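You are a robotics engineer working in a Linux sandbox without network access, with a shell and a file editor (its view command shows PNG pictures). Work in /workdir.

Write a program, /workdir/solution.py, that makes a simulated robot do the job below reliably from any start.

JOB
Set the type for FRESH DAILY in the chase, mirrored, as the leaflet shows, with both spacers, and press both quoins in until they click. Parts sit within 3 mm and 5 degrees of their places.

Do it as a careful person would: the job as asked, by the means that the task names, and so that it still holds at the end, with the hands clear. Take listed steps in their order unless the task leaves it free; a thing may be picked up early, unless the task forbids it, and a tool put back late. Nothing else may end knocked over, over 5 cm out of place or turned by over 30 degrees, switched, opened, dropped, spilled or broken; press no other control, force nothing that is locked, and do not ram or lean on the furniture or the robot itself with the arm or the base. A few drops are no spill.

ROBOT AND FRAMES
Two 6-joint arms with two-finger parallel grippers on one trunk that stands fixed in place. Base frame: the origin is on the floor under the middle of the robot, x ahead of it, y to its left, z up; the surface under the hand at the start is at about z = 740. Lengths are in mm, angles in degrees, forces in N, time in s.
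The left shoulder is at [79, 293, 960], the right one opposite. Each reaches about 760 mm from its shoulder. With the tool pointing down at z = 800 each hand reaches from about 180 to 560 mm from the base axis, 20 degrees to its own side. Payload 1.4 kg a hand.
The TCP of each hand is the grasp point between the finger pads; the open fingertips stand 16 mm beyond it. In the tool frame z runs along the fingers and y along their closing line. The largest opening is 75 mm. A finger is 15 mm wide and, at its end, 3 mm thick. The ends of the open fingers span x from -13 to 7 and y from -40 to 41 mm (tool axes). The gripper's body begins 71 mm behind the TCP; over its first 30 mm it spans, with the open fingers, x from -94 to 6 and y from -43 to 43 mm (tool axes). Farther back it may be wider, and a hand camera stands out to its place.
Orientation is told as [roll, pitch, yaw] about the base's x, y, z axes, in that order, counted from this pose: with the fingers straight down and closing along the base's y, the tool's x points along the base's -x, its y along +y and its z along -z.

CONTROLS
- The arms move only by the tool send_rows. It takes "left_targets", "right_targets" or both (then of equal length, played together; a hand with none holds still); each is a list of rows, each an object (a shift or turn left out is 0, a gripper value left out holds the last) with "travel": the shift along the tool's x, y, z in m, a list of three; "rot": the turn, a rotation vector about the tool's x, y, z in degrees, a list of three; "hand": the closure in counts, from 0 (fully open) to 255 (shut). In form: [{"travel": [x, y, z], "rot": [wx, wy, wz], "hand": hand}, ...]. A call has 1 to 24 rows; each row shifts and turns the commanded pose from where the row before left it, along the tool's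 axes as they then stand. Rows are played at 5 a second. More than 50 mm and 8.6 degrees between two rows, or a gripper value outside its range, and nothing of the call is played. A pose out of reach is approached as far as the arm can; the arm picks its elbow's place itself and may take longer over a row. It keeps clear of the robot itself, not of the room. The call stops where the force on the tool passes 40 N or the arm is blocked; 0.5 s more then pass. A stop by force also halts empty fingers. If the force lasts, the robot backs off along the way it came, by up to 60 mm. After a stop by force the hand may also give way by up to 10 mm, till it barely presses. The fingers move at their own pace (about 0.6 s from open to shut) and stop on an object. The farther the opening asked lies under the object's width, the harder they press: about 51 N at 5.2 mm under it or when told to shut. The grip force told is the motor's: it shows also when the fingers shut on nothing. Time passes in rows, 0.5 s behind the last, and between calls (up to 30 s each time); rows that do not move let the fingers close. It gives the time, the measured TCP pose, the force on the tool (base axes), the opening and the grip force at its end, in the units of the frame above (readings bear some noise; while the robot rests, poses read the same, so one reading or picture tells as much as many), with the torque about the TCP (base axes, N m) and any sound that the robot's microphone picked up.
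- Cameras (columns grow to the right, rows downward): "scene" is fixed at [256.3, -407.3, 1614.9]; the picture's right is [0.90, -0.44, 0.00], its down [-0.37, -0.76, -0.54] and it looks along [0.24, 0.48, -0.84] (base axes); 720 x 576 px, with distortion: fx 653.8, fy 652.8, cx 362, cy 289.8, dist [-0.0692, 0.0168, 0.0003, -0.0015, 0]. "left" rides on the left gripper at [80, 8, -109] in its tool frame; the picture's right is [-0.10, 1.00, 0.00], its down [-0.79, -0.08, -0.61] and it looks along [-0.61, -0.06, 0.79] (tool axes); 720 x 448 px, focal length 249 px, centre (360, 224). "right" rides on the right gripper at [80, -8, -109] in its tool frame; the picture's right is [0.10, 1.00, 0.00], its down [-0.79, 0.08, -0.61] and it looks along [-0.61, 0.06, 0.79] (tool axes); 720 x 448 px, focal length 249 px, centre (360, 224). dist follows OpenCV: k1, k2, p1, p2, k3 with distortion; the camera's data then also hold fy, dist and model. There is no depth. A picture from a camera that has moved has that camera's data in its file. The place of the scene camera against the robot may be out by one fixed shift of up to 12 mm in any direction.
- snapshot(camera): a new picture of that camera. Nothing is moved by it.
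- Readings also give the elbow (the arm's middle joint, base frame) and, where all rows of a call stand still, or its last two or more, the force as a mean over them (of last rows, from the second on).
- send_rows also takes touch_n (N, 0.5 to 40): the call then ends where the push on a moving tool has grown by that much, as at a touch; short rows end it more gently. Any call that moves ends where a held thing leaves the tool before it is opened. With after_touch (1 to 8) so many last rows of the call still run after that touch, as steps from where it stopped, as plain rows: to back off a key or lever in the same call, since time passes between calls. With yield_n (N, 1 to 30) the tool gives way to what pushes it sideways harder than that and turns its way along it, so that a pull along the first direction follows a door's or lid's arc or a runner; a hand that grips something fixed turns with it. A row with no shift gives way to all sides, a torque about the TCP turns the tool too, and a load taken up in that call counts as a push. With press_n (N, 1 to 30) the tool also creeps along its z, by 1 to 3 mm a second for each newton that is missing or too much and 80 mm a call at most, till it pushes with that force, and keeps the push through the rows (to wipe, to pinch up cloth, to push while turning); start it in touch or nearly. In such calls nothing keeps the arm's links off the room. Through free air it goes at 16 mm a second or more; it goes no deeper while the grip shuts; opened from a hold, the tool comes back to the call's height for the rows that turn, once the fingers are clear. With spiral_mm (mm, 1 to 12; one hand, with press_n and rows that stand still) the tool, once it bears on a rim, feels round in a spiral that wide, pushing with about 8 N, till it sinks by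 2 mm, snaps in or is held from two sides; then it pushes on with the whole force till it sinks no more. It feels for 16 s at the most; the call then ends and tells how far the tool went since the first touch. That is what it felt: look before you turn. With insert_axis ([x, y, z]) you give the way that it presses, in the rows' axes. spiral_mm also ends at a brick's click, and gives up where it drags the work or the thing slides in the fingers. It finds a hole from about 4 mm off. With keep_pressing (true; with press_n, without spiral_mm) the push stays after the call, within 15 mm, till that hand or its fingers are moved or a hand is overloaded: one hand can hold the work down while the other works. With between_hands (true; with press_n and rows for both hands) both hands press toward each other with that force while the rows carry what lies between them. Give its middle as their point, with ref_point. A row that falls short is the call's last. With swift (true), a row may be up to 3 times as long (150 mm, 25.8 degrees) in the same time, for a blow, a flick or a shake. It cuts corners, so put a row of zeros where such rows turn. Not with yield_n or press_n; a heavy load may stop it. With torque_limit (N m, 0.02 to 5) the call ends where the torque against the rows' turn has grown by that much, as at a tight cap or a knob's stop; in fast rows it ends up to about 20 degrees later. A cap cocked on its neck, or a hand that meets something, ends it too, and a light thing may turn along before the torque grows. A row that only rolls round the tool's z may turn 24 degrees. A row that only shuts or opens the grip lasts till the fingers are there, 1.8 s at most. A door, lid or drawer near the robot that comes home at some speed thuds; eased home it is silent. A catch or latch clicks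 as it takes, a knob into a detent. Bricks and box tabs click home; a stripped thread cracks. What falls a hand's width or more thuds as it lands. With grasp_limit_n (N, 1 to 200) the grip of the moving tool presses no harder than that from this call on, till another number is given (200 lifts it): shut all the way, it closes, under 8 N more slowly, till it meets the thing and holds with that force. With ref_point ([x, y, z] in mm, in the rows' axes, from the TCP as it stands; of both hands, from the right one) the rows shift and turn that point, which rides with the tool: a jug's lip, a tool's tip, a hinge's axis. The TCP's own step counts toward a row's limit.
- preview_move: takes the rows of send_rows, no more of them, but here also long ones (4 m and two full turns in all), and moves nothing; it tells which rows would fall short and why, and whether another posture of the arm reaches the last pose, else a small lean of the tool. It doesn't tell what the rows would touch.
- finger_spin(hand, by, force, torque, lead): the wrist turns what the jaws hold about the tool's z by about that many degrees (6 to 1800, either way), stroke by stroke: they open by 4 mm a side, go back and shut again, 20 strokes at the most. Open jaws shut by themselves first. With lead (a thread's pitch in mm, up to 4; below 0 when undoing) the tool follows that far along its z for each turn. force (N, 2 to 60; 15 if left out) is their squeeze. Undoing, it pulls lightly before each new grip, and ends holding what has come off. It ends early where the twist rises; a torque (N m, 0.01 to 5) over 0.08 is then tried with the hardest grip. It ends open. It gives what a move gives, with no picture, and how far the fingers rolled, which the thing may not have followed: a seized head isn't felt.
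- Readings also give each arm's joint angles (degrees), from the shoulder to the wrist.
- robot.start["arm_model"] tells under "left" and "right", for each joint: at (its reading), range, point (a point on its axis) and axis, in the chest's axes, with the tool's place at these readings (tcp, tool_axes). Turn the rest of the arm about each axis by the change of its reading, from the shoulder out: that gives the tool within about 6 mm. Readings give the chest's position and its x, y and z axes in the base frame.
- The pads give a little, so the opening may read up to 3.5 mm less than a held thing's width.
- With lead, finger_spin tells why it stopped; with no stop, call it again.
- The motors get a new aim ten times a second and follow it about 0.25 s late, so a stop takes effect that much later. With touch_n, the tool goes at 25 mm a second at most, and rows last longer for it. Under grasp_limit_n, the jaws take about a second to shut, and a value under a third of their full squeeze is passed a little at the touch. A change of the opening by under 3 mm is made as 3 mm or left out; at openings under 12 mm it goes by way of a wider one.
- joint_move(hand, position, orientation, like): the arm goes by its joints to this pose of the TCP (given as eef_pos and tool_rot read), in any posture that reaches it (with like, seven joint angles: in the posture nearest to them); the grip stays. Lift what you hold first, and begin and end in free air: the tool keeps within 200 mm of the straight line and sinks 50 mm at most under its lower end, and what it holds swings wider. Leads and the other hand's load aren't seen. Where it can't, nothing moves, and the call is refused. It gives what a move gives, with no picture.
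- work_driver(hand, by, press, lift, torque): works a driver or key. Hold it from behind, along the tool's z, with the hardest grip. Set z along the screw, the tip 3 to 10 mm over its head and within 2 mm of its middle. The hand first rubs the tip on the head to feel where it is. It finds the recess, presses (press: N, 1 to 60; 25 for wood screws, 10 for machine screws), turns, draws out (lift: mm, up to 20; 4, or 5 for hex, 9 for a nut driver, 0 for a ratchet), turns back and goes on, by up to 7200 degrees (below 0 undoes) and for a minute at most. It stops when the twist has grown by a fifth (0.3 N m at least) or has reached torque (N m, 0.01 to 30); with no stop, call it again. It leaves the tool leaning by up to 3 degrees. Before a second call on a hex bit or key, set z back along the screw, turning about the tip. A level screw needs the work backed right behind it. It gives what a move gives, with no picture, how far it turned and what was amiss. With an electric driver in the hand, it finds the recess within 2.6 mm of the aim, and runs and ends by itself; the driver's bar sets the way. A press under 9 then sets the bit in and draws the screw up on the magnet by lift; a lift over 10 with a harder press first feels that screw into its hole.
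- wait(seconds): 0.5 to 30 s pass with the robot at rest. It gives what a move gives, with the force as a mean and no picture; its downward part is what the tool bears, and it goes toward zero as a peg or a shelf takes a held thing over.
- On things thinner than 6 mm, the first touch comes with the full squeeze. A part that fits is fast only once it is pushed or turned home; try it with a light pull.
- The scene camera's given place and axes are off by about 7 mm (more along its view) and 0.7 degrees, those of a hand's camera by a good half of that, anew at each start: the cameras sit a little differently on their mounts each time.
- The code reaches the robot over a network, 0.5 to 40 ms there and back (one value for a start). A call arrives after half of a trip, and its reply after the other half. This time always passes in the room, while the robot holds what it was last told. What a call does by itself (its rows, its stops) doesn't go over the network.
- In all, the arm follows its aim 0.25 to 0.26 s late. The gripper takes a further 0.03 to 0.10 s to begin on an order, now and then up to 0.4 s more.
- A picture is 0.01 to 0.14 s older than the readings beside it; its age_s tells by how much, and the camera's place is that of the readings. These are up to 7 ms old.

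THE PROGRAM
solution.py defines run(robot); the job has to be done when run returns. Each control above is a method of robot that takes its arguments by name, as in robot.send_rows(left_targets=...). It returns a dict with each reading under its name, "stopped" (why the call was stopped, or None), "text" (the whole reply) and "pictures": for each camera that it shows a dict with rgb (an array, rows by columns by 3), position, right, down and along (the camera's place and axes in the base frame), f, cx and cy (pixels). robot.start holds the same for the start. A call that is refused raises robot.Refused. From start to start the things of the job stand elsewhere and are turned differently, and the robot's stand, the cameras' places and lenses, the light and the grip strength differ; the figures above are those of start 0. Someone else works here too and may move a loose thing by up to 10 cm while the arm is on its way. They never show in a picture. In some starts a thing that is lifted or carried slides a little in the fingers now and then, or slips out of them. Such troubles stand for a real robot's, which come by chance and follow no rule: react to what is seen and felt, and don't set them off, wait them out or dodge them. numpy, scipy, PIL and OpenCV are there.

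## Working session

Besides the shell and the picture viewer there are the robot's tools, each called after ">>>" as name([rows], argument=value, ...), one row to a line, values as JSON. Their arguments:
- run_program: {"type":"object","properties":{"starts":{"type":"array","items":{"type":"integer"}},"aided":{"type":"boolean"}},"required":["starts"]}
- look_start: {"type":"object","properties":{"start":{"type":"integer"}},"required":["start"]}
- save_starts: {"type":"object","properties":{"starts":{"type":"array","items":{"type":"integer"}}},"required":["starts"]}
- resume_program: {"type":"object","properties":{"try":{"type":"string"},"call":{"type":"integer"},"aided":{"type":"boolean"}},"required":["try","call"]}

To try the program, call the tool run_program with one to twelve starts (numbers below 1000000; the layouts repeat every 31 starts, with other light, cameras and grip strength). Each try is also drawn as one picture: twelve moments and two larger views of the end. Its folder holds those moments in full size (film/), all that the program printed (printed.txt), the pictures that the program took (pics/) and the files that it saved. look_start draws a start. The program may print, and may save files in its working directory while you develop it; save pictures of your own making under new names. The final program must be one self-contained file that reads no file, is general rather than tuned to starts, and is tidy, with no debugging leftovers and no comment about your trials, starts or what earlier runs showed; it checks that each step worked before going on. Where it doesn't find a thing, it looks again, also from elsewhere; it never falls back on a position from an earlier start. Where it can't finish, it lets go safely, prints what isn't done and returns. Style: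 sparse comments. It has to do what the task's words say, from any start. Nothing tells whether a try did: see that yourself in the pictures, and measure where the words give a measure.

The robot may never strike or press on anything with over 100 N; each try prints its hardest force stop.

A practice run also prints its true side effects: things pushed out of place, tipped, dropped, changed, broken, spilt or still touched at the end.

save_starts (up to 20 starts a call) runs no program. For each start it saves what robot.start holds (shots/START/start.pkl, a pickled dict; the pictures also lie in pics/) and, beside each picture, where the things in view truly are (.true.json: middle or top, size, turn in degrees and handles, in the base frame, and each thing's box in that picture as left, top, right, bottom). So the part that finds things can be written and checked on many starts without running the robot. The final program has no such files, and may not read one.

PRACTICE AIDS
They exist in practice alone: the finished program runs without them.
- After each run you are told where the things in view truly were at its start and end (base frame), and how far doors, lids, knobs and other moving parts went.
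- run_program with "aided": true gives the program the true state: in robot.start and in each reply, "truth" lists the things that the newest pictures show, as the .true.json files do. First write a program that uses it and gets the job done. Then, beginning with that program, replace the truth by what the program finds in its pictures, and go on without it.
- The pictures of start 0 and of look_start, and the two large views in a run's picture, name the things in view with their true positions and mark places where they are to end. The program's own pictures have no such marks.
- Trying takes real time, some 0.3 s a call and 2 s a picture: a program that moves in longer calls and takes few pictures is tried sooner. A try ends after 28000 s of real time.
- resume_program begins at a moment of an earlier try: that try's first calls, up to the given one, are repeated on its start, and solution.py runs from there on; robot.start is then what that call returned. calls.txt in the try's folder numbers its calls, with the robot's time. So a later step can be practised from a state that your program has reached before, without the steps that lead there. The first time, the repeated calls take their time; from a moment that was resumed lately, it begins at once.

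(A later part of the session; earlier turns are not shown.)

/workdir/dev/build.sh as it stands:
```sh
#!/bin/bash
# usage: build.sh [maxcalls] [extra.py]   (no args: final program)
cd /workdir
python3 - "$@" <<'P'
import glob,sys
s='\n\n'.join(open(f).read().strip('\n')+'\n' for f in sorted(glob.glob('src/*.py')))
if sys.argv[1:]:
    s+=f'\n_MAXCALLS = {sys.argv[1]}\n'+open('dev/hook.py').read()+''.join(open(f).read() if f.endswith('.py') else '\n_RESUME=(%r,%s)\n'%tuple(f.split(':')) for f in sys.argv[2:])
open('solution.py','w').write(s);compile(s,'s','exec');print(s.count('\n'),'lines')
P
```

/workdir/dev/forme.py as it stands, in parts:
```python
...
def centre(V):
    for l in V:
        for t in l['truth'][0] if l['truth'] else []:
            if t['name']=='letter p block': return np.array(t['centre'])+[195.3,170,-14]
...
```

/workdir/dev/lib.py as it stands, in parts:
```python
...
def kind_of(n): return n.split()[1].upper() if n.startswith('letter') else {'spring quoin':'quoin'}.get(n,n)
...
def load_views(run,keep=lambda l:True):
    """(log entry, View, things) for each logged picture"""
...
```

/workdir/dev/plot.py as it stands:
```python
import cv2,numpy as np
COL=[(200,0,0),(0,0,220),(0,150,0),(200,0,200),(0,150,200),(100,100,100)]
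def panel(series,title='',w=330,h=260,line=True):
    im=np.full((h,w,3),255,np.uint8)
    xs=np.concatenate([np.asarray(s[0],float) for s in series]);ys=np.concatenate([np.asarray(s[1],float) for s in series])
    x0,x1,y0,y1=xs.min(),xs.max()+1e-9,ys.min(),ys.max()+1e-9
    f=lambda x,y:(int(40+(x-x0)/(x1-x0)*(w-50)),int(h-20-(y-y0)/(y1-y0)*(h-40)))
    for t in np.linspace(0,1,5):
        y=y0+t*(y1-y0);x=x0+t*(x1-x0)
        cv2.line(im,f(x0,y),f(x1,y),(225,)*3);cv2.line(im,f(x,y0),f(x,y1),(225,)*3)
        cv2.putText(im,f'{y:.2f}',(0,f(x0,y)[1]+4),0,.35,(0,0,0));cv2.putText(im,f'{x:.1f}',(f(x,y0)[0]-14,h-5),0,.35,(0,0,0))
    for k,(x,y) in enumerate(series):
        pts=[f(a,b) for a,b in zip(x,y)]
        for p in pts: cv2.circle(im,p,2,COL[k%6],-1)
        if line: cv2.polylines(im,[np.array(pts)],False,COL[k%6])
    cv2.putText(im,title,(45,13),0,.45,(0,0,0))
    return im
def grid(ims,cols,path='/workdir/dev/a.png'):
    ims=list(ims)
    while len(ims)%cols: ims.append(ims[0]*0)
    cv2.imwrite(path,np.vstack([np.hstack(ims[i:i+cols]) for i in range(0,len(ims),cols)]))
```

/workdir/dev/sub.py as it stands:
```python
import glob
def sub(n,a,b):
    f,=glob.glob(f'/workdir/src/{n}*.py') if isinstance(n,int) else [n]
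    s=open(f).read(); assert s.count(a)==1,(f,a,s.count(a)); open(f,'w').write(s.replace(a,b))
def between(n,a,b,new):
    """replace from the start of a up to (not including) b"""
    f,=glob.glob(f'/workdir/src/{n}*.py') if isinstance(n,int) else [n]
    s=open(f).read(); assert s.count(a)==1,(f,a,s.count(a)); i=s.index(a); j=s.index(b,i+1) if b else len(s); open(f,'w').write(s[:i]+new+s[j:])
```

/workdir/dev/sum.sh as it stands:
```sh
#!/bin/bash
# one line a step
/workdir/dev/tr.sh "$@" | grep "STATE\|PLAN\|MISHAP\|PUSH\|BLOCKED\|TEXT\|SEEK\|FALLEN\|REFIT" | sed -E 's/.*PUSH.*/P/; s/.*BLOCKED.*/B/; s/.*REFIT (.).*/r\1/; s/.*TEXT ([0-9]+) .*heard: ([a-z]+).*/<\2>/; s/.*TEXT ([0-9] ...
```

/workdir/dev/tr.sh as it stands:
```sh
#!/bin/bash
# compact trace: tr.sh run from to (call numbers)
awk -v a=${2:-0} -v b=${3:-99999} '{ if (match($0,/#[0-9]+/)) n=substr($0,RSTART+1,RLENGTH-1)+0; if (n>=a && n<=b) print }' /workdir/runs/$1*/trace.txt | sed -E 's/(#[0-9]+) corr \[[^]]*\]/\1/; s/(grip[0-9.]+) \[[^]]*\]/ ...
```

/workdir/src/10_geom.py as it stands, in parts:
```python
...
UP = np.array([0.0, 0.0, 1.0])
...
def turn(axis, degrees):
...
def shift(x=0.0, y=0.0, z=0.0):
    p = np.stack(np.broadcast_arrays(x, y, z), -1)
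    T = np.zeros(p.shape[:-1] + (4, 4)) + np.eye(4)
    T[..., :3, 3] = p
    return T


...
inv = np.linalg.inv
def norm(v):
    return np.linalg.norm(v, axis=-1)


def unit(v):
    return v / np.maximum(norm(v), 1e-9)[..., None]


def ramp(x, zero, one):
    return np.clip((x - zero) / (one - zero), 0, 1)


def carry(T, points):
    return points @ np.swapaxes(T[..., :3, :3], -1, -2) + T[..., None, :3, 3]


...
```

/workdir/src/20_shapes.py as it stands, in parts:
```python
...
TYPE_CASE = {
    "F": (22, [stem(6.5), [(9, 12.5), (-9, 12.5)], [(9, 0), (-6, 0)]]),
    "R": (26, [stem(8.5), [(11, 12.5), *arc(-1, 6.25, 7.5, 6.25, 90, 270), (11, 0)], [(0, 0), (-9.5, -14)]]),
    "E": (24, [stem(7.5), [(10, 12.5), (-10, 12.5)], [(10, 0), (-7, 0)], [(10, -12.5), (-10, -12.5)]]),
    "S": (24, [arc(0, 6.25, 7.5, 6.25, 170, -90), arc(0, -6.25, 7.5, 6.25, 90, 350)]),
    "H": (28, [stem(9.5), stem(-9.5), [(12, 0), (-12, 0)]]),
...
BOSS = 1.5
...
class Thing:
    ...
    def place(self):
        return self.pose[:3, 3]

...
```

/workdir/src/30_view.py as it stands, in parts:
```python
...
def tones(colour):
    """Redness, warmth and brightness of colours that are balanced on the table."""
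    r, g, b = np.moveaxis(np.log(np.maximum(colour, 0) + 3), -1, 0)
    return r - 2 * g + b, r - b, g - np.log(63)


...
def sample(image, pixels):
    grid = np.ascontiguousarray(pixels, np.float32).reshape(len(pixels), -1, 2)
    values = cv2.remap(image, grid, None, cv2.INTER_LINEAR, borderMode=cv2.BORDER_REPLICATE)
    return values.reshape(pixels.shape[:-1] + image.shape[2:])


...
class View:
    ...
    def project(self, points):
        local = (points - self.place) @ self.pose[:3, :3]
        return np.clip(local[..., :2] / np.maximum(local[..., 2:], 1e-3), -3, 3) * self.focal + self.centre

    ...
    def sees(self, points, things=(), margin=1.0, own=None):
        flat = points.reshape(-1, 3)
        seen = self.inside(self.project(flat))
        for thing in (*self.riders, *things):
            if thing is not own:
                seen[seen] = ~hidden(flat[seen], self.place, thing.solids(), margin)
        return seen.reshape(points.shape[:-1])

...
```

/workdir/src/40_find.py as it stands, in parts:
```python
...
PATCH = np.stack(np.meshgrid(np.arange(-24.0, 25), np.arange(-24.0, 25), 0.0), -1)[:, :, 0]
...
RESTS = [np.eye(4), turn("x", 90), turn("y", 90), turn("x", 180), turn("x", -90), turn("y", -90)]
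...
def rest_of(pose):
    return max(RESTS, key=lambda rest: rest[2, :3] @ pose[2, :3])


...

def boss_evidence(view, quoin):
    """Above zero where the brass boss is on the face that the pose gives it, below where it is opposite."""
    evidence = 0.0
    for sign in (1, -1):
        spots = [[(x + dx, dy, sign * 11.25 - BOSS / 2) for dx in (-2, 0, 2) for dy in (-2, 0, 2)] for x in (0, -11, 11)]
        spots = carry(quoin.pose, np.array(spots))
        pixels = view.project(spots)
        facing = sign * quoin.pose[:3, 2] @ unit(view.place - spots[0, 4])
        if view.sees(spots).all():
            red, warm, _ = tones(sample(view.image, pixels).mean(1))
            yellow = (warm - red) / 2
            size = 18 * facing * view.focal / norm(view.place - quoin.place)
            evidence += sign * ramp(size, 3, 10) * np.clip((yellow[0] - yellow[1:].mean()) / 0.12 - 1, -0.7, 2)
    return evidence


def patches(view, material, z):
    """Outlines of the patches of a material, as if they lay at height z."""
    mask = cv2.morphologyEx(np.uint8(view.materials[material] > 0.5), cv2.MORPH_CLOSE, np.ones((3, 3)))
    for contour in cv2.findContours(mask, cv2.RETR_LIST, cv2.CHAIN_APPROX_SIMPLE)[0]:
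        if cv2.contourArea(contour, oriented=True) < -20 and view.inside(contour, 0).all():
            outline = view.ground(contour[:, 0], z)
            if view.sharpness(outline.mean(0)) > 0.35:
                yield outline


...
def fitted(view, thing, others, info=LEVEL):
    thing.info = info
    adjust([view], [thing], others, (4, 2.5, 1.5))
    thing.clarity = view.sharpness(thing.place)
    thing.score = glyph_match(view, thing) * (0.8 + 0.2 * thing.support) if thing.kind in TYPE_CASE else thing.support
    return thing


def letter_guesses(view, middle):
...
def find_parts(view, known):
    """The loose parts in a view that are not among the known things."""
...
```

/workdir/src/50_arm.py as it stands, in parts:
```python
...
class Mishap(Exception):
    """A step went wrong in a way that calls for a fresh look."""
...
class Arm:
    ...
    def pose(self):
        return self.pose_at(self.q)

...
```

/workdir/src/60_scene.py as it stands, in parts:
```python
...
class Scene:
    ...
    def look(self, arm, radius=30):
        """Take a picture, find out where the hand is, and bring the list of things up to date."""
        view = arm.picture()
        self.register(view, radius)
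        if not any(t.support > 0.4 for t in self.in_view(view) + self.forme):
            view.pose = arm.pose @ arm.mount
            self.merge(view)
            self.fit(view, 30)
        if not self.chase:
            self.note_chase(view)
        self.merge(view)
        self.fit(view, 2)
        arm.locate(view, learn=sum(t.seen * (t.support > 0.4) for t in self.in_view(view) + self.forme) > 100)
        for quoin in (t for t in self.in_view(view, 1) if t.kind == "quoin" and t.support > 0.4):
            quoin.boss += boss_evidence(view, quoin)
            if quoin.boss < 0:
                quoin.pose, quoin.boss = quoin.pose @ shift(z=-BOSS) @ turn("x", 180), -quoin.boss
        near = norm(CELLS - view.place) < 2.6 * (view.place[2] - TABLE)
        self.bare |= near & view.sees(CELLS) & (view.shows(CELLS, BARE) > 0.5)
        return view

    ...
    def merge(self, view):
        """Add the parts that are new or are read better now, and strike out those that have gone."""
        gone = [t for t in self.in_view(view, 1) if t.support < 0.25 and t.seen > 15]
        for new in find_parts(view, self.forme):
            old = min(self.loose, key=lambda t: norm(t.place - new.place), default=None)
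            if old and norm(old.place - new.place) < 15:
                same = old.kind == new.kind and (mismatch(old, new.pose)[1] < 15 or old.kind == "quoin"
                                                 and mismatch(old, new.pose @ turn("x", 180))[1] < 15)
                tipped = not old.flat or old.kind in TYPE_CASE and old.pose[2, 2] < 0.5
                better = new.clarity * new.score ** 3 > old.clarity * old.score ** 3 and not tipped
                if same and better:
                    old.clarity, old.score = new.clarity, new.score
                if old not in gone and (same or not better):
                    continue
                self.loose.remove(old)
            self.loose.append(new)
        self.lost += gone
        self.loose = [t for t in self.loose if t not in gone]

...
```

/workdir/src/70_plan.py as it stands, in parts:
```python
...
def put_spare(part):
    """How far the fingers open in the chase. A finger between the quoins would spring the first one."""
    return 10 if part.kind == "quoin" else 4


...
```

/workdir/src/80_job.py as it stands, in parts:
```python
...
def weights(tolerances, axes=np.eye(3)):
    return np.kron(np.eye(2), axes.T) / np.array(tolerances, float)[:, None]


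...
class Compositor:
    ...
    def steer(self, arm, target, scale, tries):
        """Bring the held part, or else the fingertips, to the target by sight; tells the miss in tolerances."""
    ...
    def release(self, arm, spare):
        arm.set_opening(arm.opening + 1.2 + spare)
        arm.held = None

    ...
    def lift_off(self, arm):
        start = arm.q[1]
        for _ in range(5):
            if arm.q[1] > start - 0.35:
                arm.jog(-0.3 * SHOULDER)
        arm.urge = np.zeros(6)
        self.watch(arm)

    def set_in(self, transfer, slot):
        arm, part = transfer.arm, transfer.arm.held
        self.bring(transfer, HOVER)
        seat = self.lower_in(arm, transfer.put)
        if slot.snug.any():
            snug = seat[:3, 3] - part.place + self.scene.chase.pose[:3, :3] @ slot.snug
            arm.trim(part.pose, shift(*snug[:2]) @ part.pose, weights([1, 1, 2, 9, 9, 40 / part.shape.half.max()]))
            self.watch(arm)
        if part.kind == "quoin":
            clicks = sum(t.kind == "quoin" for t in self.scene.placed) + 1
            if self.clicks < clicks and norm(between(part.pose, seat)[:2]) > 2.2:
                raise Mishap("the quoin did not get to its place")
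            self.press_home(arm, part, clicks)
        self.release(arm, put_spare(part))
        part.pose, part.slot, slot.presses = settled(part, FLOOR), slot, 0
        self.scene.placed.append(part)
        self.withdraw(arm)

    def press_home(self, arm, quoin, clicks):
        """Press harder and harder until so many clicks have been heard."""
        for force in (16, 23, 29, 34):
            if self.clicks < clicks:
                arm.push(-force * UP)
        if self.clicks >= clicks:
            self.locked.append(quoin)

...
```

```bash
cd /workdir && cat > dev/tq.py <<'E'
from lib import *
run,kind,a,b=sys.argv[1],sys.argv[2],int(sys.argv[3]),int(sys.argv[4])
V=pickle.load(open(f'runs/{run}/log.pkl','rb'))['V']
for l in V:
    if a<=l['n']<=b and l['truth'] and (l['tag']=='look' or sys.argv[5:]):
        tr=l['truth'][0]; tr=tr['things'] if isinstance(tr,dict) and 'things' in tr else tr
        if isinstance(tr,dict): tr=sum((v['things'] if isinstance(v,dict) else v for v in tr.values()),[])
        print(l['n'],l['tag'],'TRUE',[(t['centre'],t['yaw'],t['tilt']) for t in tr if kind_of(t['name'])==kind],'EST',[(p[:3,3].round().tolist(),p[2,:3].round(1).tolist(),round(float(s),2)) for k,p,s,_ in l['things'] if k==kind])
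E
python3 dev/tq.py 022_start0 quoin 878 955; cat dev/show2.py
```

```text
878 look TRUE [([563.0, -98.0, 760.0], -90.0, 0), ([367.0, -82.0, 749.0], 69.0, 90)] EST [([563.0, -92.0, 760.0], [0.0, 0.0, 1.0], 0.47), ([366.0, -87.0, 749.0], [-0.0, -1.0, 0.0], 0.7), ([358.0, -124.0, 759.0], [-1.0, 0.0, 0.0], 0.55)]
890 look TRUE [([563.0, -98.0, 760.0], -90.0, 0), ([373.0, -78.0, 792.0], 117.0, 13)] EST [([563.0, -92.0, 760.0], [0.0, 0.0, 1.0], 0.69)]
900 look TRUE [([563.0, -98.0, 760.0], -90.0, 0), ([371.0, -79.0, 752.0], 115.0, 0)] EST [([563.0, -92.0, 760.0], [0.0, 0.0, 1.0], 0.74), ([369.0, -78.0, 749.0], [-0.0, 1.0, 0.0], 0.79)]
904 look TRUE [([563.0, -98.0, 760.0], -90.0, 0), ([371.0, -79.0, 752.0], 115.0, 0)] EST [([563.0, -92.0, 760.0], [0.0, 0.0, 1.0], 0.7), ([369.0, -78.0, 749.0], [-0.0, 1.0, 0.0], 0.83)]
914 look TRUE [([563.0, -98.0, 760.0], -90.0, 0), ([367.0, -85.0, 794.0], -149.0, 77)] EST [([563.0, -92.0, 760.0], [0.0, 0.0, 1.0], 0.38)]
926 look TRUE [([563.0, -98.0, 760.0], -90.0, 0), ([367.0, -80.0, 749.0], -152.0, 90)] EST [([563.0, -92.0, 760.0], [0.0, 0.0, 1.0], 0.37), ([363.0, -88.0, 749.0], [0.0, -1.0, -0.0], 0.5)]
931 look TRUE [([563.0, -98.0, 760.0], -90.0, 0), ([367.0, -80.0, 749.0], -152.0, 90)] EST [([563.0, -92.0, 760.0], [0.0, 0.0, 1.0], 0.0), ([365.0, -85.0, 749.0], [0.0, -1.0, -0.0], 0.95)]
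942 look TRUE [([563.0, -98.0, 760.0], -90.0, 0), ([358.0, -83.0, 787.0], -64.0, 14)] EST [([563.0, -92.0, 760.0], [0.0, 0.0, 1.0], 0.58)]
952 look TRUE [([563.0, -98.0, 760.0], -90.0, 0), ([357.0, -85.0, 752.0], -63.0, 0)] EST [([563.0, -92.0, 760.0], [0.0, 0.0, 1.0], 0.5), ([358.0, -88.0, 752.0], [-0.0, 0.0, 1.0], 0.76)]
from lib import *
# show2.py scale x0 y0 x1 y1 run:n1,n2 run:n ...
a=[float(x) for x in sys.argv[1:6]];ims=[]
for s in sys.argv[6:]:
    r,ns=s.split(':');run,=glob.glob(f'/workdir/runs/{r}');ns=[int(n) for n in ns.split(',')]
    for l,v,ts in load_views(run,lambda l:l['n'] in ns):
        im=draw(v,ts+v.riders[1:],a[0],a[1:]).copy();cv2.putText(im,str(l['n']),(5,20),0,.6,(255,255,0),2);ims.append(im)
grid(ims,min(len(ims),max(1,1500//ims[0].shape[1])))
```

```bash
cd /workdir && python3 dev/show2.py 1.5 130 100 600 448 022_start0:878,900,904,926 
```

```text
(no output)
```

View /workdir/dev/a.png

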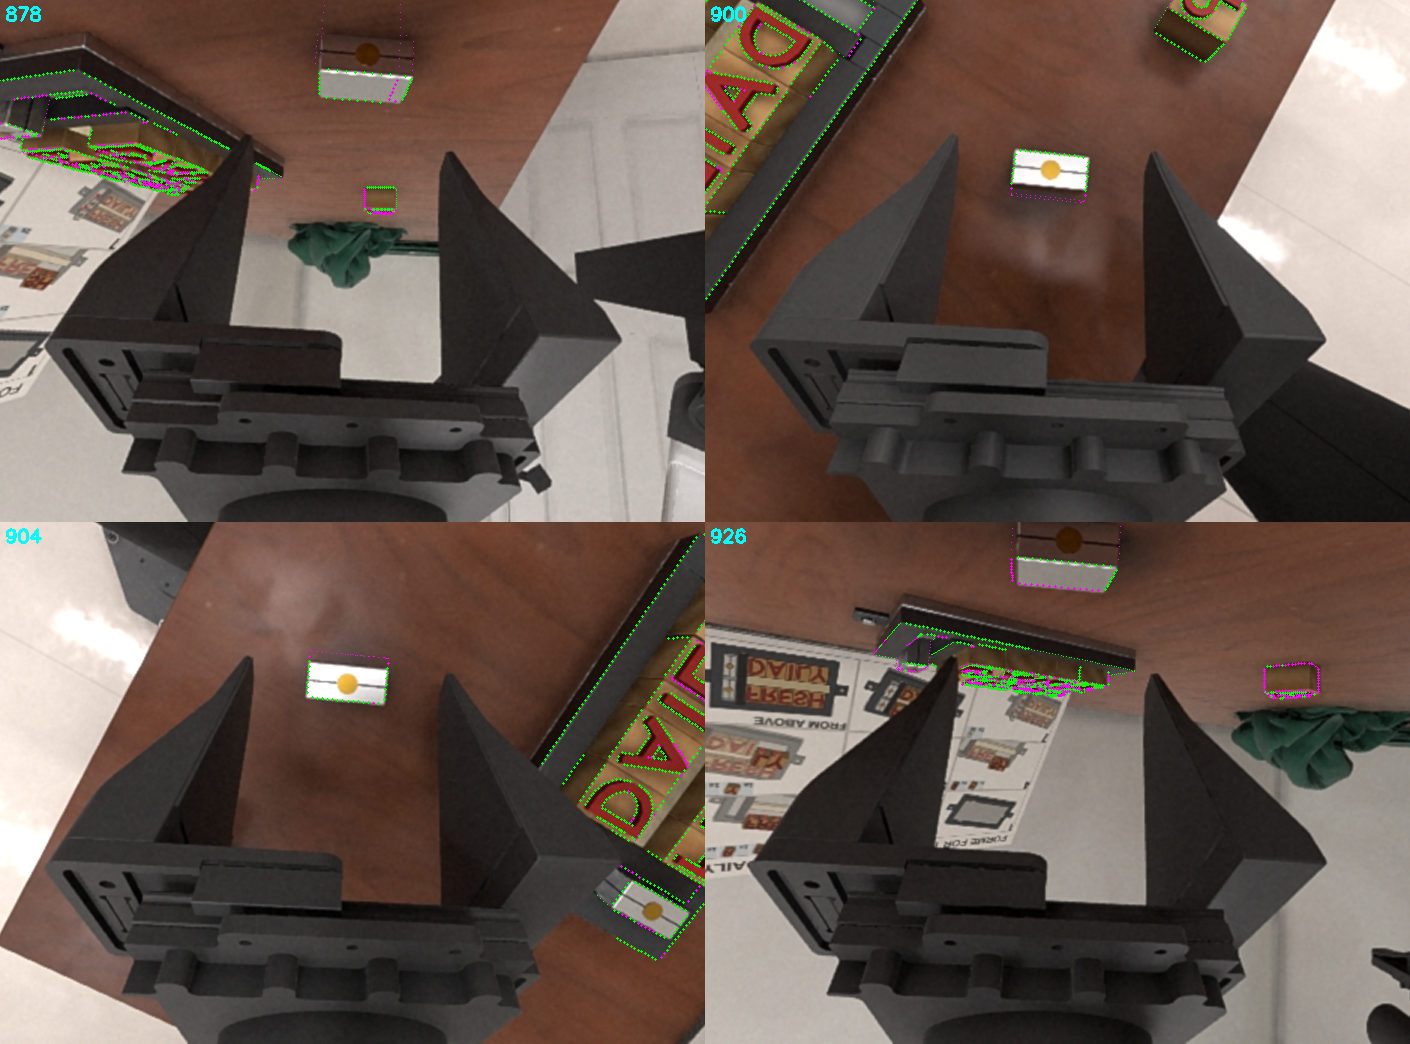

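```bash
cd /workdir && grep -c "def heel" src/60_scene.py; cat > /tmp/e.py <<'E'
import sys; sys.path.insert(0,'dev')
from sub import *
between(40,'def boss_evidence(','def patches(','''def boss_evidence(view, quoin, rest):
    """Above zero where the brass boss shows on the face that is uppermost in this rest, below where that is plain."""
    *sides, top = abs(rest[:3, :3]) @ (quoin.shape.half - BOSS / 2 * UP)
    face = quoin.pose @ shift(z=-BOSS / 2) @ inv(rest) @ shift(z=top) @ turn("z", 90 * np.argmax(sides))
    spots = carry(face @ shift(np.array([0, -0.6, 0.6]) * max(sides)), PATCH[22:27:2, 22:27:2].reshape(-1, 3))
    red, warm, _ = tones(sample(view.image, view.project(spots)).mean(1))
    yellow = (warm - red) / 2
    size = 18 * face[:3, 2] @ unit(view.place - face[:3, 3]) * view.focal / norm(view.place - quoin.place)
    return view.sees(spots).all() * ramp(size, 3, 10) * np.clip((yellow[0] - yellow[1:].mean()) / 0.12 - 1, -0.7, 2)


''')
sub(40,'''if thing.kind in TYPE_CASE else thing.support
''','''if thing.kind in TYPE_CASE else thing.support
    if thing.kind == "quoin" and thing.pose[2, 2] < 0.5:
        thing.score *= 1 - 0.5 * ramp(boss_evidence(view, thing, rest_of(thing.pose)), 0, 1)
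''')
sub(60,'quoin.boss += boss_evidence(view, quoin)','quoin.boss += boss_evidence(view, quoin, RESTS[0]) - boss_evidence(view, quoin, RESTS[3])')
sub(60,'''            old = min(self.loose, key=lambda t: norm(t.place - new.place), default=None)
            if old and norm(old.place - new.place) < 15:
''','''            ray = unit(new.place - view.place)
            apart = {t: norm((np.eye(3) - 0.8 * (t.kind == new.kind) * np.outer(ray, ray)) @ (t.place - new.place)) for t in self.loose}
            old = min(apart, key=apart.get, default=None)
            if old and apart[old] < 15:
''')
between(80,'''        if part.kind == "quoin":
            clicks = sum(''','''        self.release(arm, put_spare(part))''','''        clicks = sum(t.kind == "quoin" for t in self.scene.placed) + 1
        if part.kind == "quoin" and self.clicks < clicks:
            self.centre(arm, seat)
            self.press_home(arm, part, clicks)
''')
sub(80,'''        if part.kind == "quoin" and self.clicks < clicks:
            self.centre(arm, seat)
''','''        if part.kind == "quoin":
            self.centre(arm, seat, clicks)
''')
sub(80,'''    def press_home(''','''    def centre(self, arm, seat, clicks):
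        """A quoin only catches close to its place."""
        for leeway in (1.2, 1.3, 1.5, 1.8, 2):
            if self.clicks >= clicks or norm(between(arm.held.pose, seat)[:2]) < leeway:
                return
            self.lift_off(arm)
            self.steer(arm, seat, weights([1, 1.1, 2.2, 3, 3, 2]), 5)
        raise Mishap("the quoin did not get to its place")

    def press_home(''')
E
python3 /tmp/e.py; cat > dev/t.py <<'E'
from lib import *
for run,ns in (('022_start0',(878,900,904,926,931,952)),('022_start29',(855,882,906,910)),('022_start18',(655,682,781))):
  for l,v,ts in load_views('runs/'+run,lambda l:l['n'] in ns):
    f=find_parts(v,ts[:l['nforme']])
    print(l['n'],[(t.place.round().tolist(),t.pose[2,:3].round().tolist(),round(float(t.score),2),[round(float(boss_evidence(v,t,r)),1) for r in (rest_of(t.pose),RESTS[0],RESTS[3])]) for t in f if t.kind=='quoin'])
E
python3 dev/t.py; bash dev/build.sh 2000
```

```text
1
878 [([358.0, -125.0, 759.0], [-1.0, 0.0, 0.0], 0.55, [-0.7, -0.0, -0.0])]
900 [([370.0, -79.0, 752.0], [0.0, 0.0, 1.0], 0.58, [2.0, 2.0, 0.0])]
904 [([369.0, -79.0, 752.0], [-0.0, -0.0, 1.0], 0.74, [2.0, 2.0, 0.0])]
926 [([364.0, -87.0, 749.0], [0.0, 1.0, 0.0], 0.5, [-0.7, -0.0, 2.0])]
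931 [([367.0, -84.0, 749.0], [0.0, 1.0, 0.0], 0.81, [-0.7, -0.0, -0.0])]
952 [([358.0, -88.0, 752.0], [0.0, -0.0, 1.0], 0.75, [2.0, 2.0, -0.0])]
855 [([375.0, -159.0, 752.0], [0.0, 0.0, 1.0], 0.6, [2.0, 2.0, 0.0])]
882 [([369.0, -359.0, 749.0], [-0.0, 1.0, 0.0], 0.72, [-0.7, -0.0, -0.4])]
906 [([427.0, -220.0, 752.0], [0.0, -0.0, 1.0], 0.77, [2.0, 2.0, -0.0]), ([376.0, -159.0, 752.0], [0.0, 0.0, 1.0], 0.8, [2.0, 2.0, -0.0])]
655 [([390.0, -212.0, 749.0], [0.0, 1.0, -0.0], 0.53, [-0.7, -0.0, -0.0]), ([312.0, -250.0, 749.0], [-0.0, 1.0, 0.0], 0.88, [-0.7, -0.0, -0.0])]
682 [([464.0, -190.0, 752.0], [0.0, 0.0, 1.0], 0.62, [0.9, 0.9, -0.0])]
781 []
2110 lines
```

```bash
cd /workdir && cat > /tmp/e.py <<'E'
import sys; sys.path.insert(0,'dev')
from sub import *
sub(40,'rest_of(thing.pose)), 0, 1)\n','rest_of(thing.pose)), 0, 1) - 0.2 * abs(thing.pose[2, 0])\n')
E
python3 /tmp/e.py; bash dev/build.sh 2000
```

```text
2110 lines
```

>>> run_program(starts=[3,20,28,11,26,25], aided=true)

```text
start 3: the program ran to its end; ended at 1769 s after 1693 calls; force stops 0; side effects: none; picture: runs/023_start3/film.png
truly, at the start (base frame, mm): letter f block middle [601.0, -206.0, 754.0], turned 85.0 degrees; letter r block middle [582.0, 275.0, 754.0], turned -88.0 degrees; letter e block middle [489.0, -245.0, 754.0], turned 123.0 degrees; letter s block middle [396.0, 43.0, 754.0], turned -80.0 degrees; letter h block middle [404.0, 120.0, 754.0], turned 132.0 degrees; letter d block middle [354.0, 308.0, 754.0], turned -113.0 degrees; letter a block middle [685.0, 243.0, 754.0], turned -154.0 degrees; letter i block middle [549.0, -270.0, 754.0], turned 141.0 degrees; letter l block middle [460.0, -15.0, 754.0], turned -72.0 degrees; letter y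 block middle [597.0, 200.0, 754.0], turned 66.0 degrees; long spacer middle [416.0, -147.0, 746.0], turned -178.0 degrees; short spacer middle [408.0, -42.0, 746.0], turned -171.0 degrees; spring quoin middle [496.0, -70.0, 749.0], turned 2.0 degrees; spring quoin middle [521.0, -144.0, 749.0], turned 75.0 degrees; letter t block middle [470.0, 207.0, 754.0], turned -96.0 degrees; letter p block middle [395.0, -198.0, 754.0], turned -90.0 degrees
truly, at the end (base frame, mm): letter f block middle [618.0, -63.0, 762.0], turned -90.0 degrees; letter r block middle [618.0, -39.0, 762.0], turned -90.0 degrees; letter e block middle [618.0, -14.0, 762.0], turned -90.0 degrees; letter s block middle [618.0, 10.0, 762.0], turned -90.0 degrees; letter h block middle [618.0, 37.0, 762.0], turned 90.0 degrees; letter d block middle [563.0, -60.0, 762.0], turned -90.0 degrees; letter a block middle [562.0, -32.0, 762.0], turned -90.0 degrees; letter i block middle [563.0, -10.0, 762.0], turned 90.0 degrees; letter l block middle [563.0, 9.0, 762.0], turned -90.0 degrees; letter y block middle [563.0, 36.0, 762.0], turned -89.0 degrees; long spacer middle [591.0, -9.0, 754.0], turned -90.0 degrees; short spacer middle [591.0, -81.0, 754.0], turned 90.0 degrees; spring quoin middle [567.0, -98.0, 760.0], turned 90.0 degrees; spring quoin middle [613.0, -98.0, 760.0], turned 90.0 degrees; letter p block middle [395.0, -198.0, 754.0], turned -90.0 degrees; letter t block middle [470.0, 207.0, 754.0], turned -96.0 degrees
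Trying again: the fingers cannot get there
Trying again: the fingers cannot get there
Trying again: the fingers cannot get there
Trying again: the fingers cannot get there
Trying again: F would not go in
Trying again: F would not go in
Trying again: F would not go in
Trying again: stopped in row 8 (left hand): the held thing left the tool; the commanded pose is now the measured one
Trying again: the fingers cannot get there
Trying again: the fingers cannot get there
Trying again: the fingers cannot get there
Trying again: the fingers cannot get there
Trying again: stopped in row 13 (right hand): the arm was blocked; the commanded pose is now the measured one
Trying again: stopped in row 13 (right hand): the arm was blocked; the commanded pose is now the measured one
Trying again: stopped in row 15 (right hand): the arm was blocked; the commanded pose is now the measured one
cpu 210

start 20: the program ran to its end; ended at 1193 s after 1119 calls; force stops 0; side effects: none; picture: runs/023_start20/film.png
truly, at the start (base frame, mm): letter f block middle [704.0, -215.0, 754.0], turned 79.0 degrees; letter r block middle [559.0, 189.0, 754.0], turned 78.0 degrees; letter e block middle [583.0, -211.0, 754.0], turned -77.0 degrees; letter s block middle [525.0, 106.0, 754.0], turned 20.0 degrees; letter h block middle [586.0, 320.0, 754.0], turned 98.0 degrees; letter d block middle [378.0, -36.0, 754.0], turned -24.0 degrees; letter a block middle [469.0, 99.0, 754.0], turned 143.0 degrees; letter i block middle [378.0, -156.0, 754.0], turned 95.0 degrees; letter l block middle [361.0, 238.0, 754.0], turned 75.0 degrees; letter y block middle [494.0, 344.0, 754.0], turned -120.0 degrees; long spacer middle [495.0, -166.0, 746.0], turned -110.0 degrees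; short spacer middle [462.0, -12.0, 746.0], turned -38.0 degrees; spring quoin middle [681.0, -80.0, 749.0], turned -13.0 degrees; spring quoin middle [502.0, -284.0, 749.0], turned -103.0 degrees; letter t block middle [470.0, 207.0, 754.0], turned -96.0 degrees; letter p block middle [395.0, -198.0, 754.0], turned -90.0 degrees
truly, at the end (base frame, mm): letter f block middle [618.0, -63.0, 762.0], turned -90.0 degrees; letter r block middle [618.0, -39.0, 762.0], turned -90.0 degrees; letter e block middle [618.0, -14.0, 762.0], turned -90.0 degrees; letter s block middle [618.0, 10.0, 762.0], turned 90.0 degrees; letter h block middle [618.0, 37.0, 762.0], turned 90.0 degrees; letter d block middle [564.0, -61.0, 762.0], turned -90.0 degrees; letter a block middle [563.0, -32.0, 762.0], turned -90.0 degrees; letter i block middle [564.0, -10.0, 762.0], turned 90.0 degrees; letter l block middle [564.0, 9.0, 762.0], turned -90.0 degrees; letter y block middle [563.0, 35.0, 762.0], turned -89.0 degrees; long spacer middle [591.0, -8.0, 754.0], turned -90.0 degrees; short spacer middle [591.0, -81.0, 754.0], turned -90.0 degrees; spring quoin middle [567.0, -98.0, 760.0], turned 89.0 degrees; spring quoin middle [613.0, -98.0, 760.0], turned -90.0 degrees; letter p block middle [395.0, -198.0, 754.0], turned -90.0 degrees; letter t block middle [470.0, 207.0, 754.0], turned -96.0 degrees
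Trying again: quoin is no longer where it was
Trying again: stopped in row 15 (right hand): the arm was blocked; the commanded pose is now the measured one
Trying again: stopped in row 15 (right hand): the arm was blocked; the commanded pose is now the measured one
cpu 119

start 28: the program ran to its end; ended at 2001 s after 2000 calls; force stops 0; side effects: none; picture: runs/023_start28/film.png
truly, at the start (base frame, mm): letter f block middle [294.0, -160.0, 754.0], turned 4.0 degrees; letter r block middle [267.0, 171.0, 754.0], turned -167.0 degrees; letter e block middle [291.0, -313.0, 754.0], turned -47.0 degrees; letter s block middle [262.0, 51.0, 754.0], turned -15.0 degrees; letter h block middle [229.0, 259.0, 754.0], turned -67.0 degrees; letter d block middle [605.0, 165.0, 754.0], turned 16.0 degrees; letter a block middle [338.0, 51.0, 754.0], turned 17.0 degrees; letter i block middle [389.0, -330.0, 754.0], turned -96.0 degrees; letter l block middle [234.0, 114.0, 754.0], turned 13.0 degrees; letter y block middle [473.0, 117.0, 754.0], turned 40.0 degrees; long spacer middle [261.0, -94.0, 746.0], turned 19.0 degrees; short spacer middle [508.0, 196.0, 746.0], turned -74.0 degrees; spring quoin middle [537.0, -259.0, 749.0], turned 155.0 degrees; spring quoin middle [351.0, -163.0, 749.0], turned -114.0 degrees; letter p block middle [245.0, -248.0, 754.0], turned -90.0 degrees; letter t block middle [320.0, 157.0, 754.0], turned -96.0 degrees
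truly, at the end (base frame, mm): letter f block middle [294.0, -160.0, 754.0], turned 4.0 degrees; letter r block middle [267.0, 171.0, 754.0], turned -167.0 degrees; letter e block middle [291.0, -313.0, 754.0], turned -47.0 degrees; letter s block middle [262.0, 51.0, 754.0], turned -15.0 degrees; letter h block middle [229.0, 259.0, 754.0], turned -67.0 degrees; letter d block middle [605.0, 165.0, 754.0], turned 16.0 degrees; letter a block middle [338.0, 51.0, 754.0], turned 17.0 degrees; letter i block middle [389.0, -330.0, 754.0], turned -96.0 degrees; letter l block middle [234.0, 114.0, 754.0], turned 13.0 degrees; letter y block middle [473.0, 117.0, 754.0], turned 40.0 degrees; long spacer middle [261.0, -94.0, 746.0], turned 19.0 degrees; short spacer middle [384.0, 281.0, 746.0], turned -90.0 degrees; spring quoin middle [537.0, -259.0, 749.0], turned 155.0 degrees; spring quoin middle [351.0, -163.0, 749.0], turned -114.0 degrees; letter t block middle [320.0, 157.0, 754.0], turned -96.0 degrees; letter p block middle [245.0, -248.0, 754.0], turned -90.0 degrees
stopped by limit
cpu 129

start 11: the program ran to its end; ended at 1112 s after 1012 calls; force stops 0; side effects: none; picture: runs/023_start11/film.png
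truly, at the start (base frame, mm): letter f block middle [457.0, -181.0, 754.0], turned 103.0 degrees; letter r block middle [641.0, 168.0, 754.0], turned -132.0 degrees; letter e block middle [403.0, -126.0, 754.0], turned -118.0 degrees; letter s block middle [401.0, -182.0, 754.0], turned 155.0 degrees; letter h block middle [537.0, -209.0, 754.0], turned -30.0 degrees; letter d block middle [588.0, 229.0, 754.0], turned -80.0 degrees; letter a block middle [490.0, 155.0, 754.0], turned -43.0 degrees; letter i block middle [412.0, -252.0, 754.0], turned 111.0 degrees; letter l block middle [500.0, 324.0, 754.0], turned 175.0 degrees; letter y block middle [650.0, 103.0, 754.0], turned -148.0 degrees; long spacer middle [384.0, 28.0, 746.0], turned -51.0 degrees; short spacer middle [345.0, -101.0, 746.0], turned 4.0 degrees; spring quoin middle [610.0, -242.0, 749.0], turned 7.0 degrees; spring quoin middle [630.0, -47.0, 749.0], turned 153.0 degrees; letter p block middle [345.0, -198.0, 754.0], turned -90.0 degrees; letter t block middle [420.0, 207.0, 754.0], turned -96.0 degrees
truly, at the end (base frame, mm): letter f block middle [568.0, -63.0, 762.0], turned -90.0 degrees; letter r block middle [568.0, -39.0, 762.0], turned -90.0 degrees; letter e block middle [568.0, -14.0, 762.0], turned -90.0 degrees; letter s block middle [568.0, 10.0, 762.0], turned 90.0 degrees; letter h block middle [568.0, 36.0, 762.0], turned -90.0 degrees; letter d block middle [513.0, -61.0, 762.0], turned -90.0 degrees; letter a block middle [513.0, -32.0, 762.0], turned -90.0 degrees; letter i block middle [513.0, -10.0, 762.0], turned 90.0 degrees; letter l block middle [513.0, 9.0, 762.0], turned -90.0 degrees; letter y block middle [512.0, 35.0, 762.0], turned -91.0 degrees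; long spacer middle [541.0, -9.0, 754.0], turned -90.0 degrees; short spacer middle [540.0, -81.0, 754.0], turned -90.0 degrees; spring quoin middle [517.0, -98.0, 760.0], turned -90.0 degrees; spring quoin middle [563.0, -98.0, 760.0], turned 90.0 degrees; letter p block middle [345.0, -198.0, 754.0], turned -90.0 degrees; letter t block middle [420.0, 207.0, 754.0], turned -96.0 degrees
Trying again: stopped in row 7 (right hand): the held thing left the tool; the commanded pose is now the measured one
cpu 102

start 26: the program ran to its end; ended at 1209 s after 1181 calls; force stops 0; side effects: none; picture: runs/023_start26/film.png
truly, at the start (base frame, mm): letter f block middle [416.0, -130.0, 754.0], turned -65.0 degrees; letter r block middle [681.0, 172.0, 754.0], turned -57.0 degrees; letter e block middle [530.0, -166.0, 754.0], turned -133.0 degrees; letter s block middle [560.0, 98.0, 754.0], turned 82.0 degrees; letter h block middle [680.0, -53.0, 754.0], turned 135.0 degrees; letter d block middle [454.0, 92.0, 754.0], turned -56.0 degrees; letter a block middle [397.0, 94.0, 754.0], turned 0.0 degrees; letter i block middle [527.0, -225.0, 754.0], turned 51.0 degrees; letter l block middle [539.0, 175.0, 754.0], turned -91.0 degrees; letter y block middle [693.0, 89.0, 754.0], turned -41.0 degrees; long spacer middle [435.0, -25.0, 746.0], turned -112.0 degrees; short spacer middle [505.0, -8.0, 746.0], turned -5.0 degrees; spring quoin middle [468.0, 149.0, 749.0], turned 121.0 degrees; spring quoin middle [469.0, -171.0, 749.0], turned -11.0 degrees; letter p block middle [395.0, -198.0, 754.0], turned -90.0 degrees; letter t block middle [470.0, 207.0, 754.0], turned -96.0 degrees
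truly, at the end (base frame, mm): letter f block middle [618.0, -63.0, 762.0], turned -90.0 degrees; letter r block middle [618.0, -39.0, 762.0], turned -90.0 degrees; letter e block middle [618.0, -14.0, 762.0], turned -90.0 degrees; letter s block middle [618.0, 10.0, 762.0], turned 90.0 degrees; letter h block middle [618.0, 36.0, 762.0], turned 90.0 degrees; letter d block middle [562.0, -61.0, 762.0], turned -90.0 degrees; letter a block middle [563.0, -32.0, 762.0], turned -90.0 degrees; letter i block middle [563.0, -10.0, 762.0], turned 90.0 degrees; letter l block middle [562.0, 9.0, 762.0], turned -90.0 degrees; letter y block middle [562.0, 36.0, 762.0], turned -89.0 degrees; long spacer middle [591.0, -9.0, 754.0], turned -90.0 degrees; short spacer middle [591.0, -81.0, 754.0], turned -90.0 degrees; spring quoin middle [613.0, -98.0, 760.0], turned 90.0 degrees; spring quoin middle [567.0, -98.0, 760.0], turned 90.0 degrees; letter p block middle [395.0, -198.0, 754.0], turned -90.0 degrees; green work t-shirt middle [635.0, 603.0, 781.0], its own corners (two of the hem, then the upper outer ends) [[499.0, 647.0, 742.0], [635.0, 621.0, 741.0], [549.0, 526.0, 743.0], [565.0, 681.0, 741.0]], the middle of its top edge [774.0, 594.0, 749.0], 13% lying open
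Trying again: the fingers cannot get there
Trying again: the fingers cannot get there
Trying again: the fingers cannot get there
Trying again: the fingers cannot get there
Trying again: F would not go in
cpu 121

start 25: the program ran to its end; ended at 1886 s after 2000 calls; force stops 0; side effects: none; picture: runs/023_start25/film.png
truly, at the start (base frame, mm): letter f block middle [576.0, -123.0, 754.0], turned -18.0 degrees; letter r block middle [396.0, 418.0, 754.0], turned -40.0 degrees; letter e block middle [296.0, -147.0, 754.0], turned 25.0 degrees; letter s block middle [306.0, 361.0, 754.0], turned 118.0 degrees; letter h block middle [309.0, 228.0, 754.0], turned -94.0 degrees; letter d block middle [235.0, 194.0, 754.0], turned 57.0 degrees; letter a block middle [524.0, 24.0, 754.0], turned 5.0 degrees; letter i block middle [221.0, 33.0, 754.0], turned -38.0 degrees; letter l block middle [357.0, 122.0, 754.0], turned 17.0 degrees; letter y block middle [490.0, 290.0, 754.0], turned 3.0 degrees; long spacer middle [310.0, 72.0, 746.0], turned -90.0 degrees; short spacer middle [430.0, 213.0, 746.0], turned -124.0 degrees; spring quoin middle [392.0, -104.0, 749.0], turned -45.0 degrees; spring quoin middle [333.0, -34.0, 749.0], turned -106.0 degrees; letter t block middle [320.0, 307.0, 754.0], turned -96.0 degrees; letter p block middle [245.0, -98.0, 754.0], turned -90.0 degrees
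truly, at the end (base frame, mm): letter f block middle [576.0, -123.0, 754.0], turned -18.0 degrees; letter r block middle [396.0, 418.0, 754.0], turned -40.0 degrees; letter e block middle [296.0, -147.0, 754.0], turned 25.0 degrees; letter s block middle [306.0, 361.0, 754.0], turned 118.0 degrees; letter h block middle [309.0, 228.0, 754.0], turned -94.0 degrees; letter d block middle [235.0, 194.0, 754.0], turned 57.0 degrees; letter a block middle [524.0, 24.0, 754.0], turned 5.0 degrees; letter i block middle [221.0, 33.0, 754.0], turned -38.0 degrees; letter l block middle [357.0, 122.0, 754.0], turned 17.0 degrees; letter y block middle [490.0, 290.0, 754.0], turned 3.0 degrees; long spacer middle [310.0, 72.0, 746.0], turned -90.0 degrees; short spacer middle [480.0, -138.0, 746.0], turned -87.0 degrees; spring quoin middle [392.0, -104.0, 749.0], turned -45.0 degrees; spring quoin middle [333.0, -34.0, 749.0], turned -106.0 degrees; letter p block middle [245.0, -98.0, 754.0], turned -90.0 degrees; leaflet middle [660.0, 177.0, 873.0], turned -91.0 degrees
stopped by limit
cpu 115
```

```bash
cd /workdir && mkdir -p bak/023 && cp src/* bak/023/ && for s in 28 25; do echo == $s; W=170 dev/sum.sh 023_start$s | head -7; done; for s in 3; do echo == $s; W=170 dev/sum.sh 023_start$s; done;  W=170 dev/sum.sh 023_start20 | tail -12
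```

```text
== 28

2 
22 short spacer lw14 41>41 499,196>420,-260 ; rw14 0>0 420,-260>434,-131 
49 short spacer rw14 0>0 418,-257>434,-131 
54 SEEK short spacer [418.1 -257.7 746.4] FALLEN 65 ('short spacer', array([368.5, -237 , 745.3]), array([-., 1., -.]), np.float64(.69), 293) 
65 short spacer  ASIDE short spacer rw13 0/1>0 368,-237>430,-250 
96 short spacer  ASIDE short spacer rw13 41>41 430,-252>410,220 
== 25

2 
22 SEEK short spacer None FALLEN 54 ('short spacer', array([450.9, 203.3, 745.5]), array([0 , 1 , .1]), np.float64(.73), 633) 
54 short spacer  ASIDE short spacer lw15 27/7>27 450,203>430,240 
83 short spacer  ASIDE short spacer lw13 34>34 428,239>490,-110 
110 short spacer  ASIDE short spacer rw13 10>10 486,-109>480,-150 
144 short spacer  ASIDE short spacer rw13 10>10 478,-153>490,-110 
== 3

2 
22 short spacer rw14 20>20 409,-48>591,-90 
67 long spacer rw18 0>0 415,-153>390,-110 ; lw18 -20>-20/12 390,-110>592,-17 
98 long spacer lw18 -20>-20/12 388,-112>592,-17 
138 !! step the fingers cannot get there 
142 !! step the fingers cannot get there 
146 !! step the fingers cannot get there 
150 !! step the fingers cannot get there 
154 F rw22 27>27 600,-215>440,-130 ; rw22 41>41 440,-130>619,-72 
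179 F rw22 41>41 440,-129>619,-72 B B B !! step F would not go in 
302 F rw22 39/4>43 619,-69>619,-72 B B !! step F would not go in 
428 ASIDE F rw22 56/16>41 617,-86>440,-130 
442 F rw22 41>41 441,-130>619,-72 B B B B !! step F would not go in rs rl 
608 F rw22 57/4>60 618,-57>619,-72 
628 R lw26 54>54 588,266>619,-47 rR 
668 P P rF rR 
689 E rw36 0>0 487,-251>420,-130 ; lw24 48>48 420,-130>619,-22 
716 E lw24 48>48 420,-132>619,-22 rE 
764 S lw24 41>41 398,37>620,1 B B rR rE 
843 SEEK E [616.5 -22.5 761.8] FALLEN 852 ('E', array([621.9, -23.8, 767.3]), array([.4, 0 , .9]), np.float64(.65), 227) 
852 E lw36 36/23>34 621,-23>440,-130 ; rw24 48>48 440,-130>619,-22 <870 stopped in row 8 (lhand): the held thing lthe tool; the comman> !! play stopped in row 8 (lhand): 
877 SEEK E [564.6 -65 816.3] FALLEN 887 ('E', array([619.5, -19.6, 761.8]), array([-., -., 1.]), np.float64(.66), 110) 
887 !! step the fingers cannot get there 
891 !! step the fingers cannot get there 
895 !! step the fingers cannot get there 
899 !! step the fingers cannot get there 
903 
903 S lw24 41>41 619,17>620,1 rs rl 
947 P P rs rF rE 
976 H lw28 41>41 408,115>620,28 
1007 P P rs rF rl 
1032 P P 
1052 P P 
1075 D lw27 0>0 361,304>390,0 ; rw27 27>27 390,0>563,-68 
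1099 D rw27 27>27 389,2>563,-68 
1135 A lw36 48>48 687,230>450,130 ; lw30 41>41 450,130>564,-40 
1161 A lw30 41>41 451,130>564,-40 rF rE rA 
1207 I rw15 34>34 547,-279>564,-17 rA 
1251 L lw22 34>34 461,-20>564,1 rs rE 
1291 P P 
1314 P P 
1343 Y lw30 20>20 601,191>450,130 ; lw36 -20>-20 450,130>565,27 
1368 Y lw36 -30>-30 450,131>565,27 
1406 quoin rw38 41>-37/12 519,-150>440,-130 ; rw18 34>34 440,-130>613,-107 
1442 quoin rw18 34>34 446,-127>613,-107 P P <1482 stopped in row 13 (rhand): the arm was blocked; the commanded pos> !! play stopped in row 13 (rhand): the arm was blocke
1487 quoin rw18 32/3>35 607,-107>613,-107 P P <1510 stopped in row 13 (rhand): the arm was blocked; the commanded pos> !! play stopped in row 13 (rhand): the arm was bloc
1515 ASIDE quoin rw18 33/2>35 609,-106>610,-190 
1527 P P rE rS 
1550 quoin rw18 34>34 605,-189>613,-107 P <snap> P 
1587 quoin rw38 41>-37/12 494,-78>450,-130 ; rw18 27>27 450,-130>567,-106 
1623 quoin rw18 27>27 455,-126>567,-106 P P P <1662 stopped in row 15 (rhand): the arm was blocked; the commanded pos> !! play stopped in row 15 (rhand): the arm was bloc
1667 quoin rw18 26/1>27 565,-106>567,-106 P <snap> P 
1689
794 quoin rw18 34>34 502,-253>596,-86 P <snap> P rs rE rS 
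859 P P rs rR rE 
880 quoin  ASIDE quoin rw42 42>42 660,-65>650,-170 !! step quoin is no longer where it was rR rE 
891 P P rs 
912 quoin  ASIDE quoin rw42 42>42 657,-64>650,-170 
915 quoin  ASIDE quoin rw42 42>42 659,-65>650,-170 
944 quoin rw38 41>-37/12 648,-169>450,-130 ; rw18 27>27 450,-130>550,-89 
974 quoin rw18 27>27 449,-128>550,-89 P P P <1016 stopped in row 15 (rhand): the arm was blocked; the commanded pos> !! play stopped in row 15 (rhand): the arm was blocke
1021 ASIDE quoin rw18 25/1>26 547,-91>450,-130 
1033 quoin rw18 27>27 448,-130>550,-89 P P P <1077 stopped in row 15 (rhand): the arm was blocked; the commanded pos> !! play stopped in row 15 (rhand): the arm was block
1082 quoin rw18 25/1>26 547,-91>550,-89 <snap> P rE 
1115 rE
```

```bash
cd /workdir && grep "look" runs/023_start28/trace.txt | sed -n 9,16p | cut -c1-150; grep "look" runs/023_start25/trace.txt | sed -n 5,8p | cut -c1-150; python3 dev/show2.py 1 110 30 610 330 023_start28:49,54,60,65 023_start25:16,18,20,58
```

```text
  #25 look left t=38 corr [-1.8 -0.2  0.5  0.5  0.4 -0.1] Y8 s9 c10 n 15
  #37 look left t=52 corr [ 5.   4.  -2.5  0.8 -0.1  0. ] E7 q5 c8 n 14
  #49 look left t=63 corr [-1.8 -0.2 -0.1 -0.1  0.3 -0.6] E7 s7 c8 n 15
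  #54 look right t=74 corr [-3.  -3.6  3.4  0.2 -1.  -0. ] E6 c9 n 14
  #58 look right t=82 corr [-1.  -0.5 -0.1  0.3 -1.6 -0.2] F8 S6 E7 L6 P7 R6 I9 s7 c9 n 16
  #62 look right t=92 corr [ 0.4  0.2 -0.3  0.9  1.1  0.1] E6 q7 I8 c10 n 16
  #65 look right t=96 corr [-2.4 -2.6  0.5 -0.4 -0.9 -0.3] Y7 F7 E6 q5 q6 s6 c9 n 16
  #68 look right t=103 corr [-2.1 -0.2  1.8 -0.2 -0.7  0.3] E7 P7 q8 I8 s8 c9 n 16
  #16 look left t=24 corr [25.1 -1.3 -0.8  0.3 -5.8 -3.6] E6 I8 P8 q6 l8 Y8 R7 T8 S8 H7 D8 q5 c9 n 13
  #18 look left t=27 corr [-1.4 -5.1 -2.  -0.5 -0.3 -0.8] Y9 R8 L7 c9 n 14
  #20 look left t=30 corr [-4.5 -1.1 -2.7 -0.1 -0.2 -0.2] F7 Y8 q6 c9 n 14
  #22 look left t=33 corr [ 2.   2.4 -1.2  0.1 -0.9  0.2] E7 I9 P8 q7 l8 R7 T7 S7 H7 D7 q6 L7 c9 n 14
```

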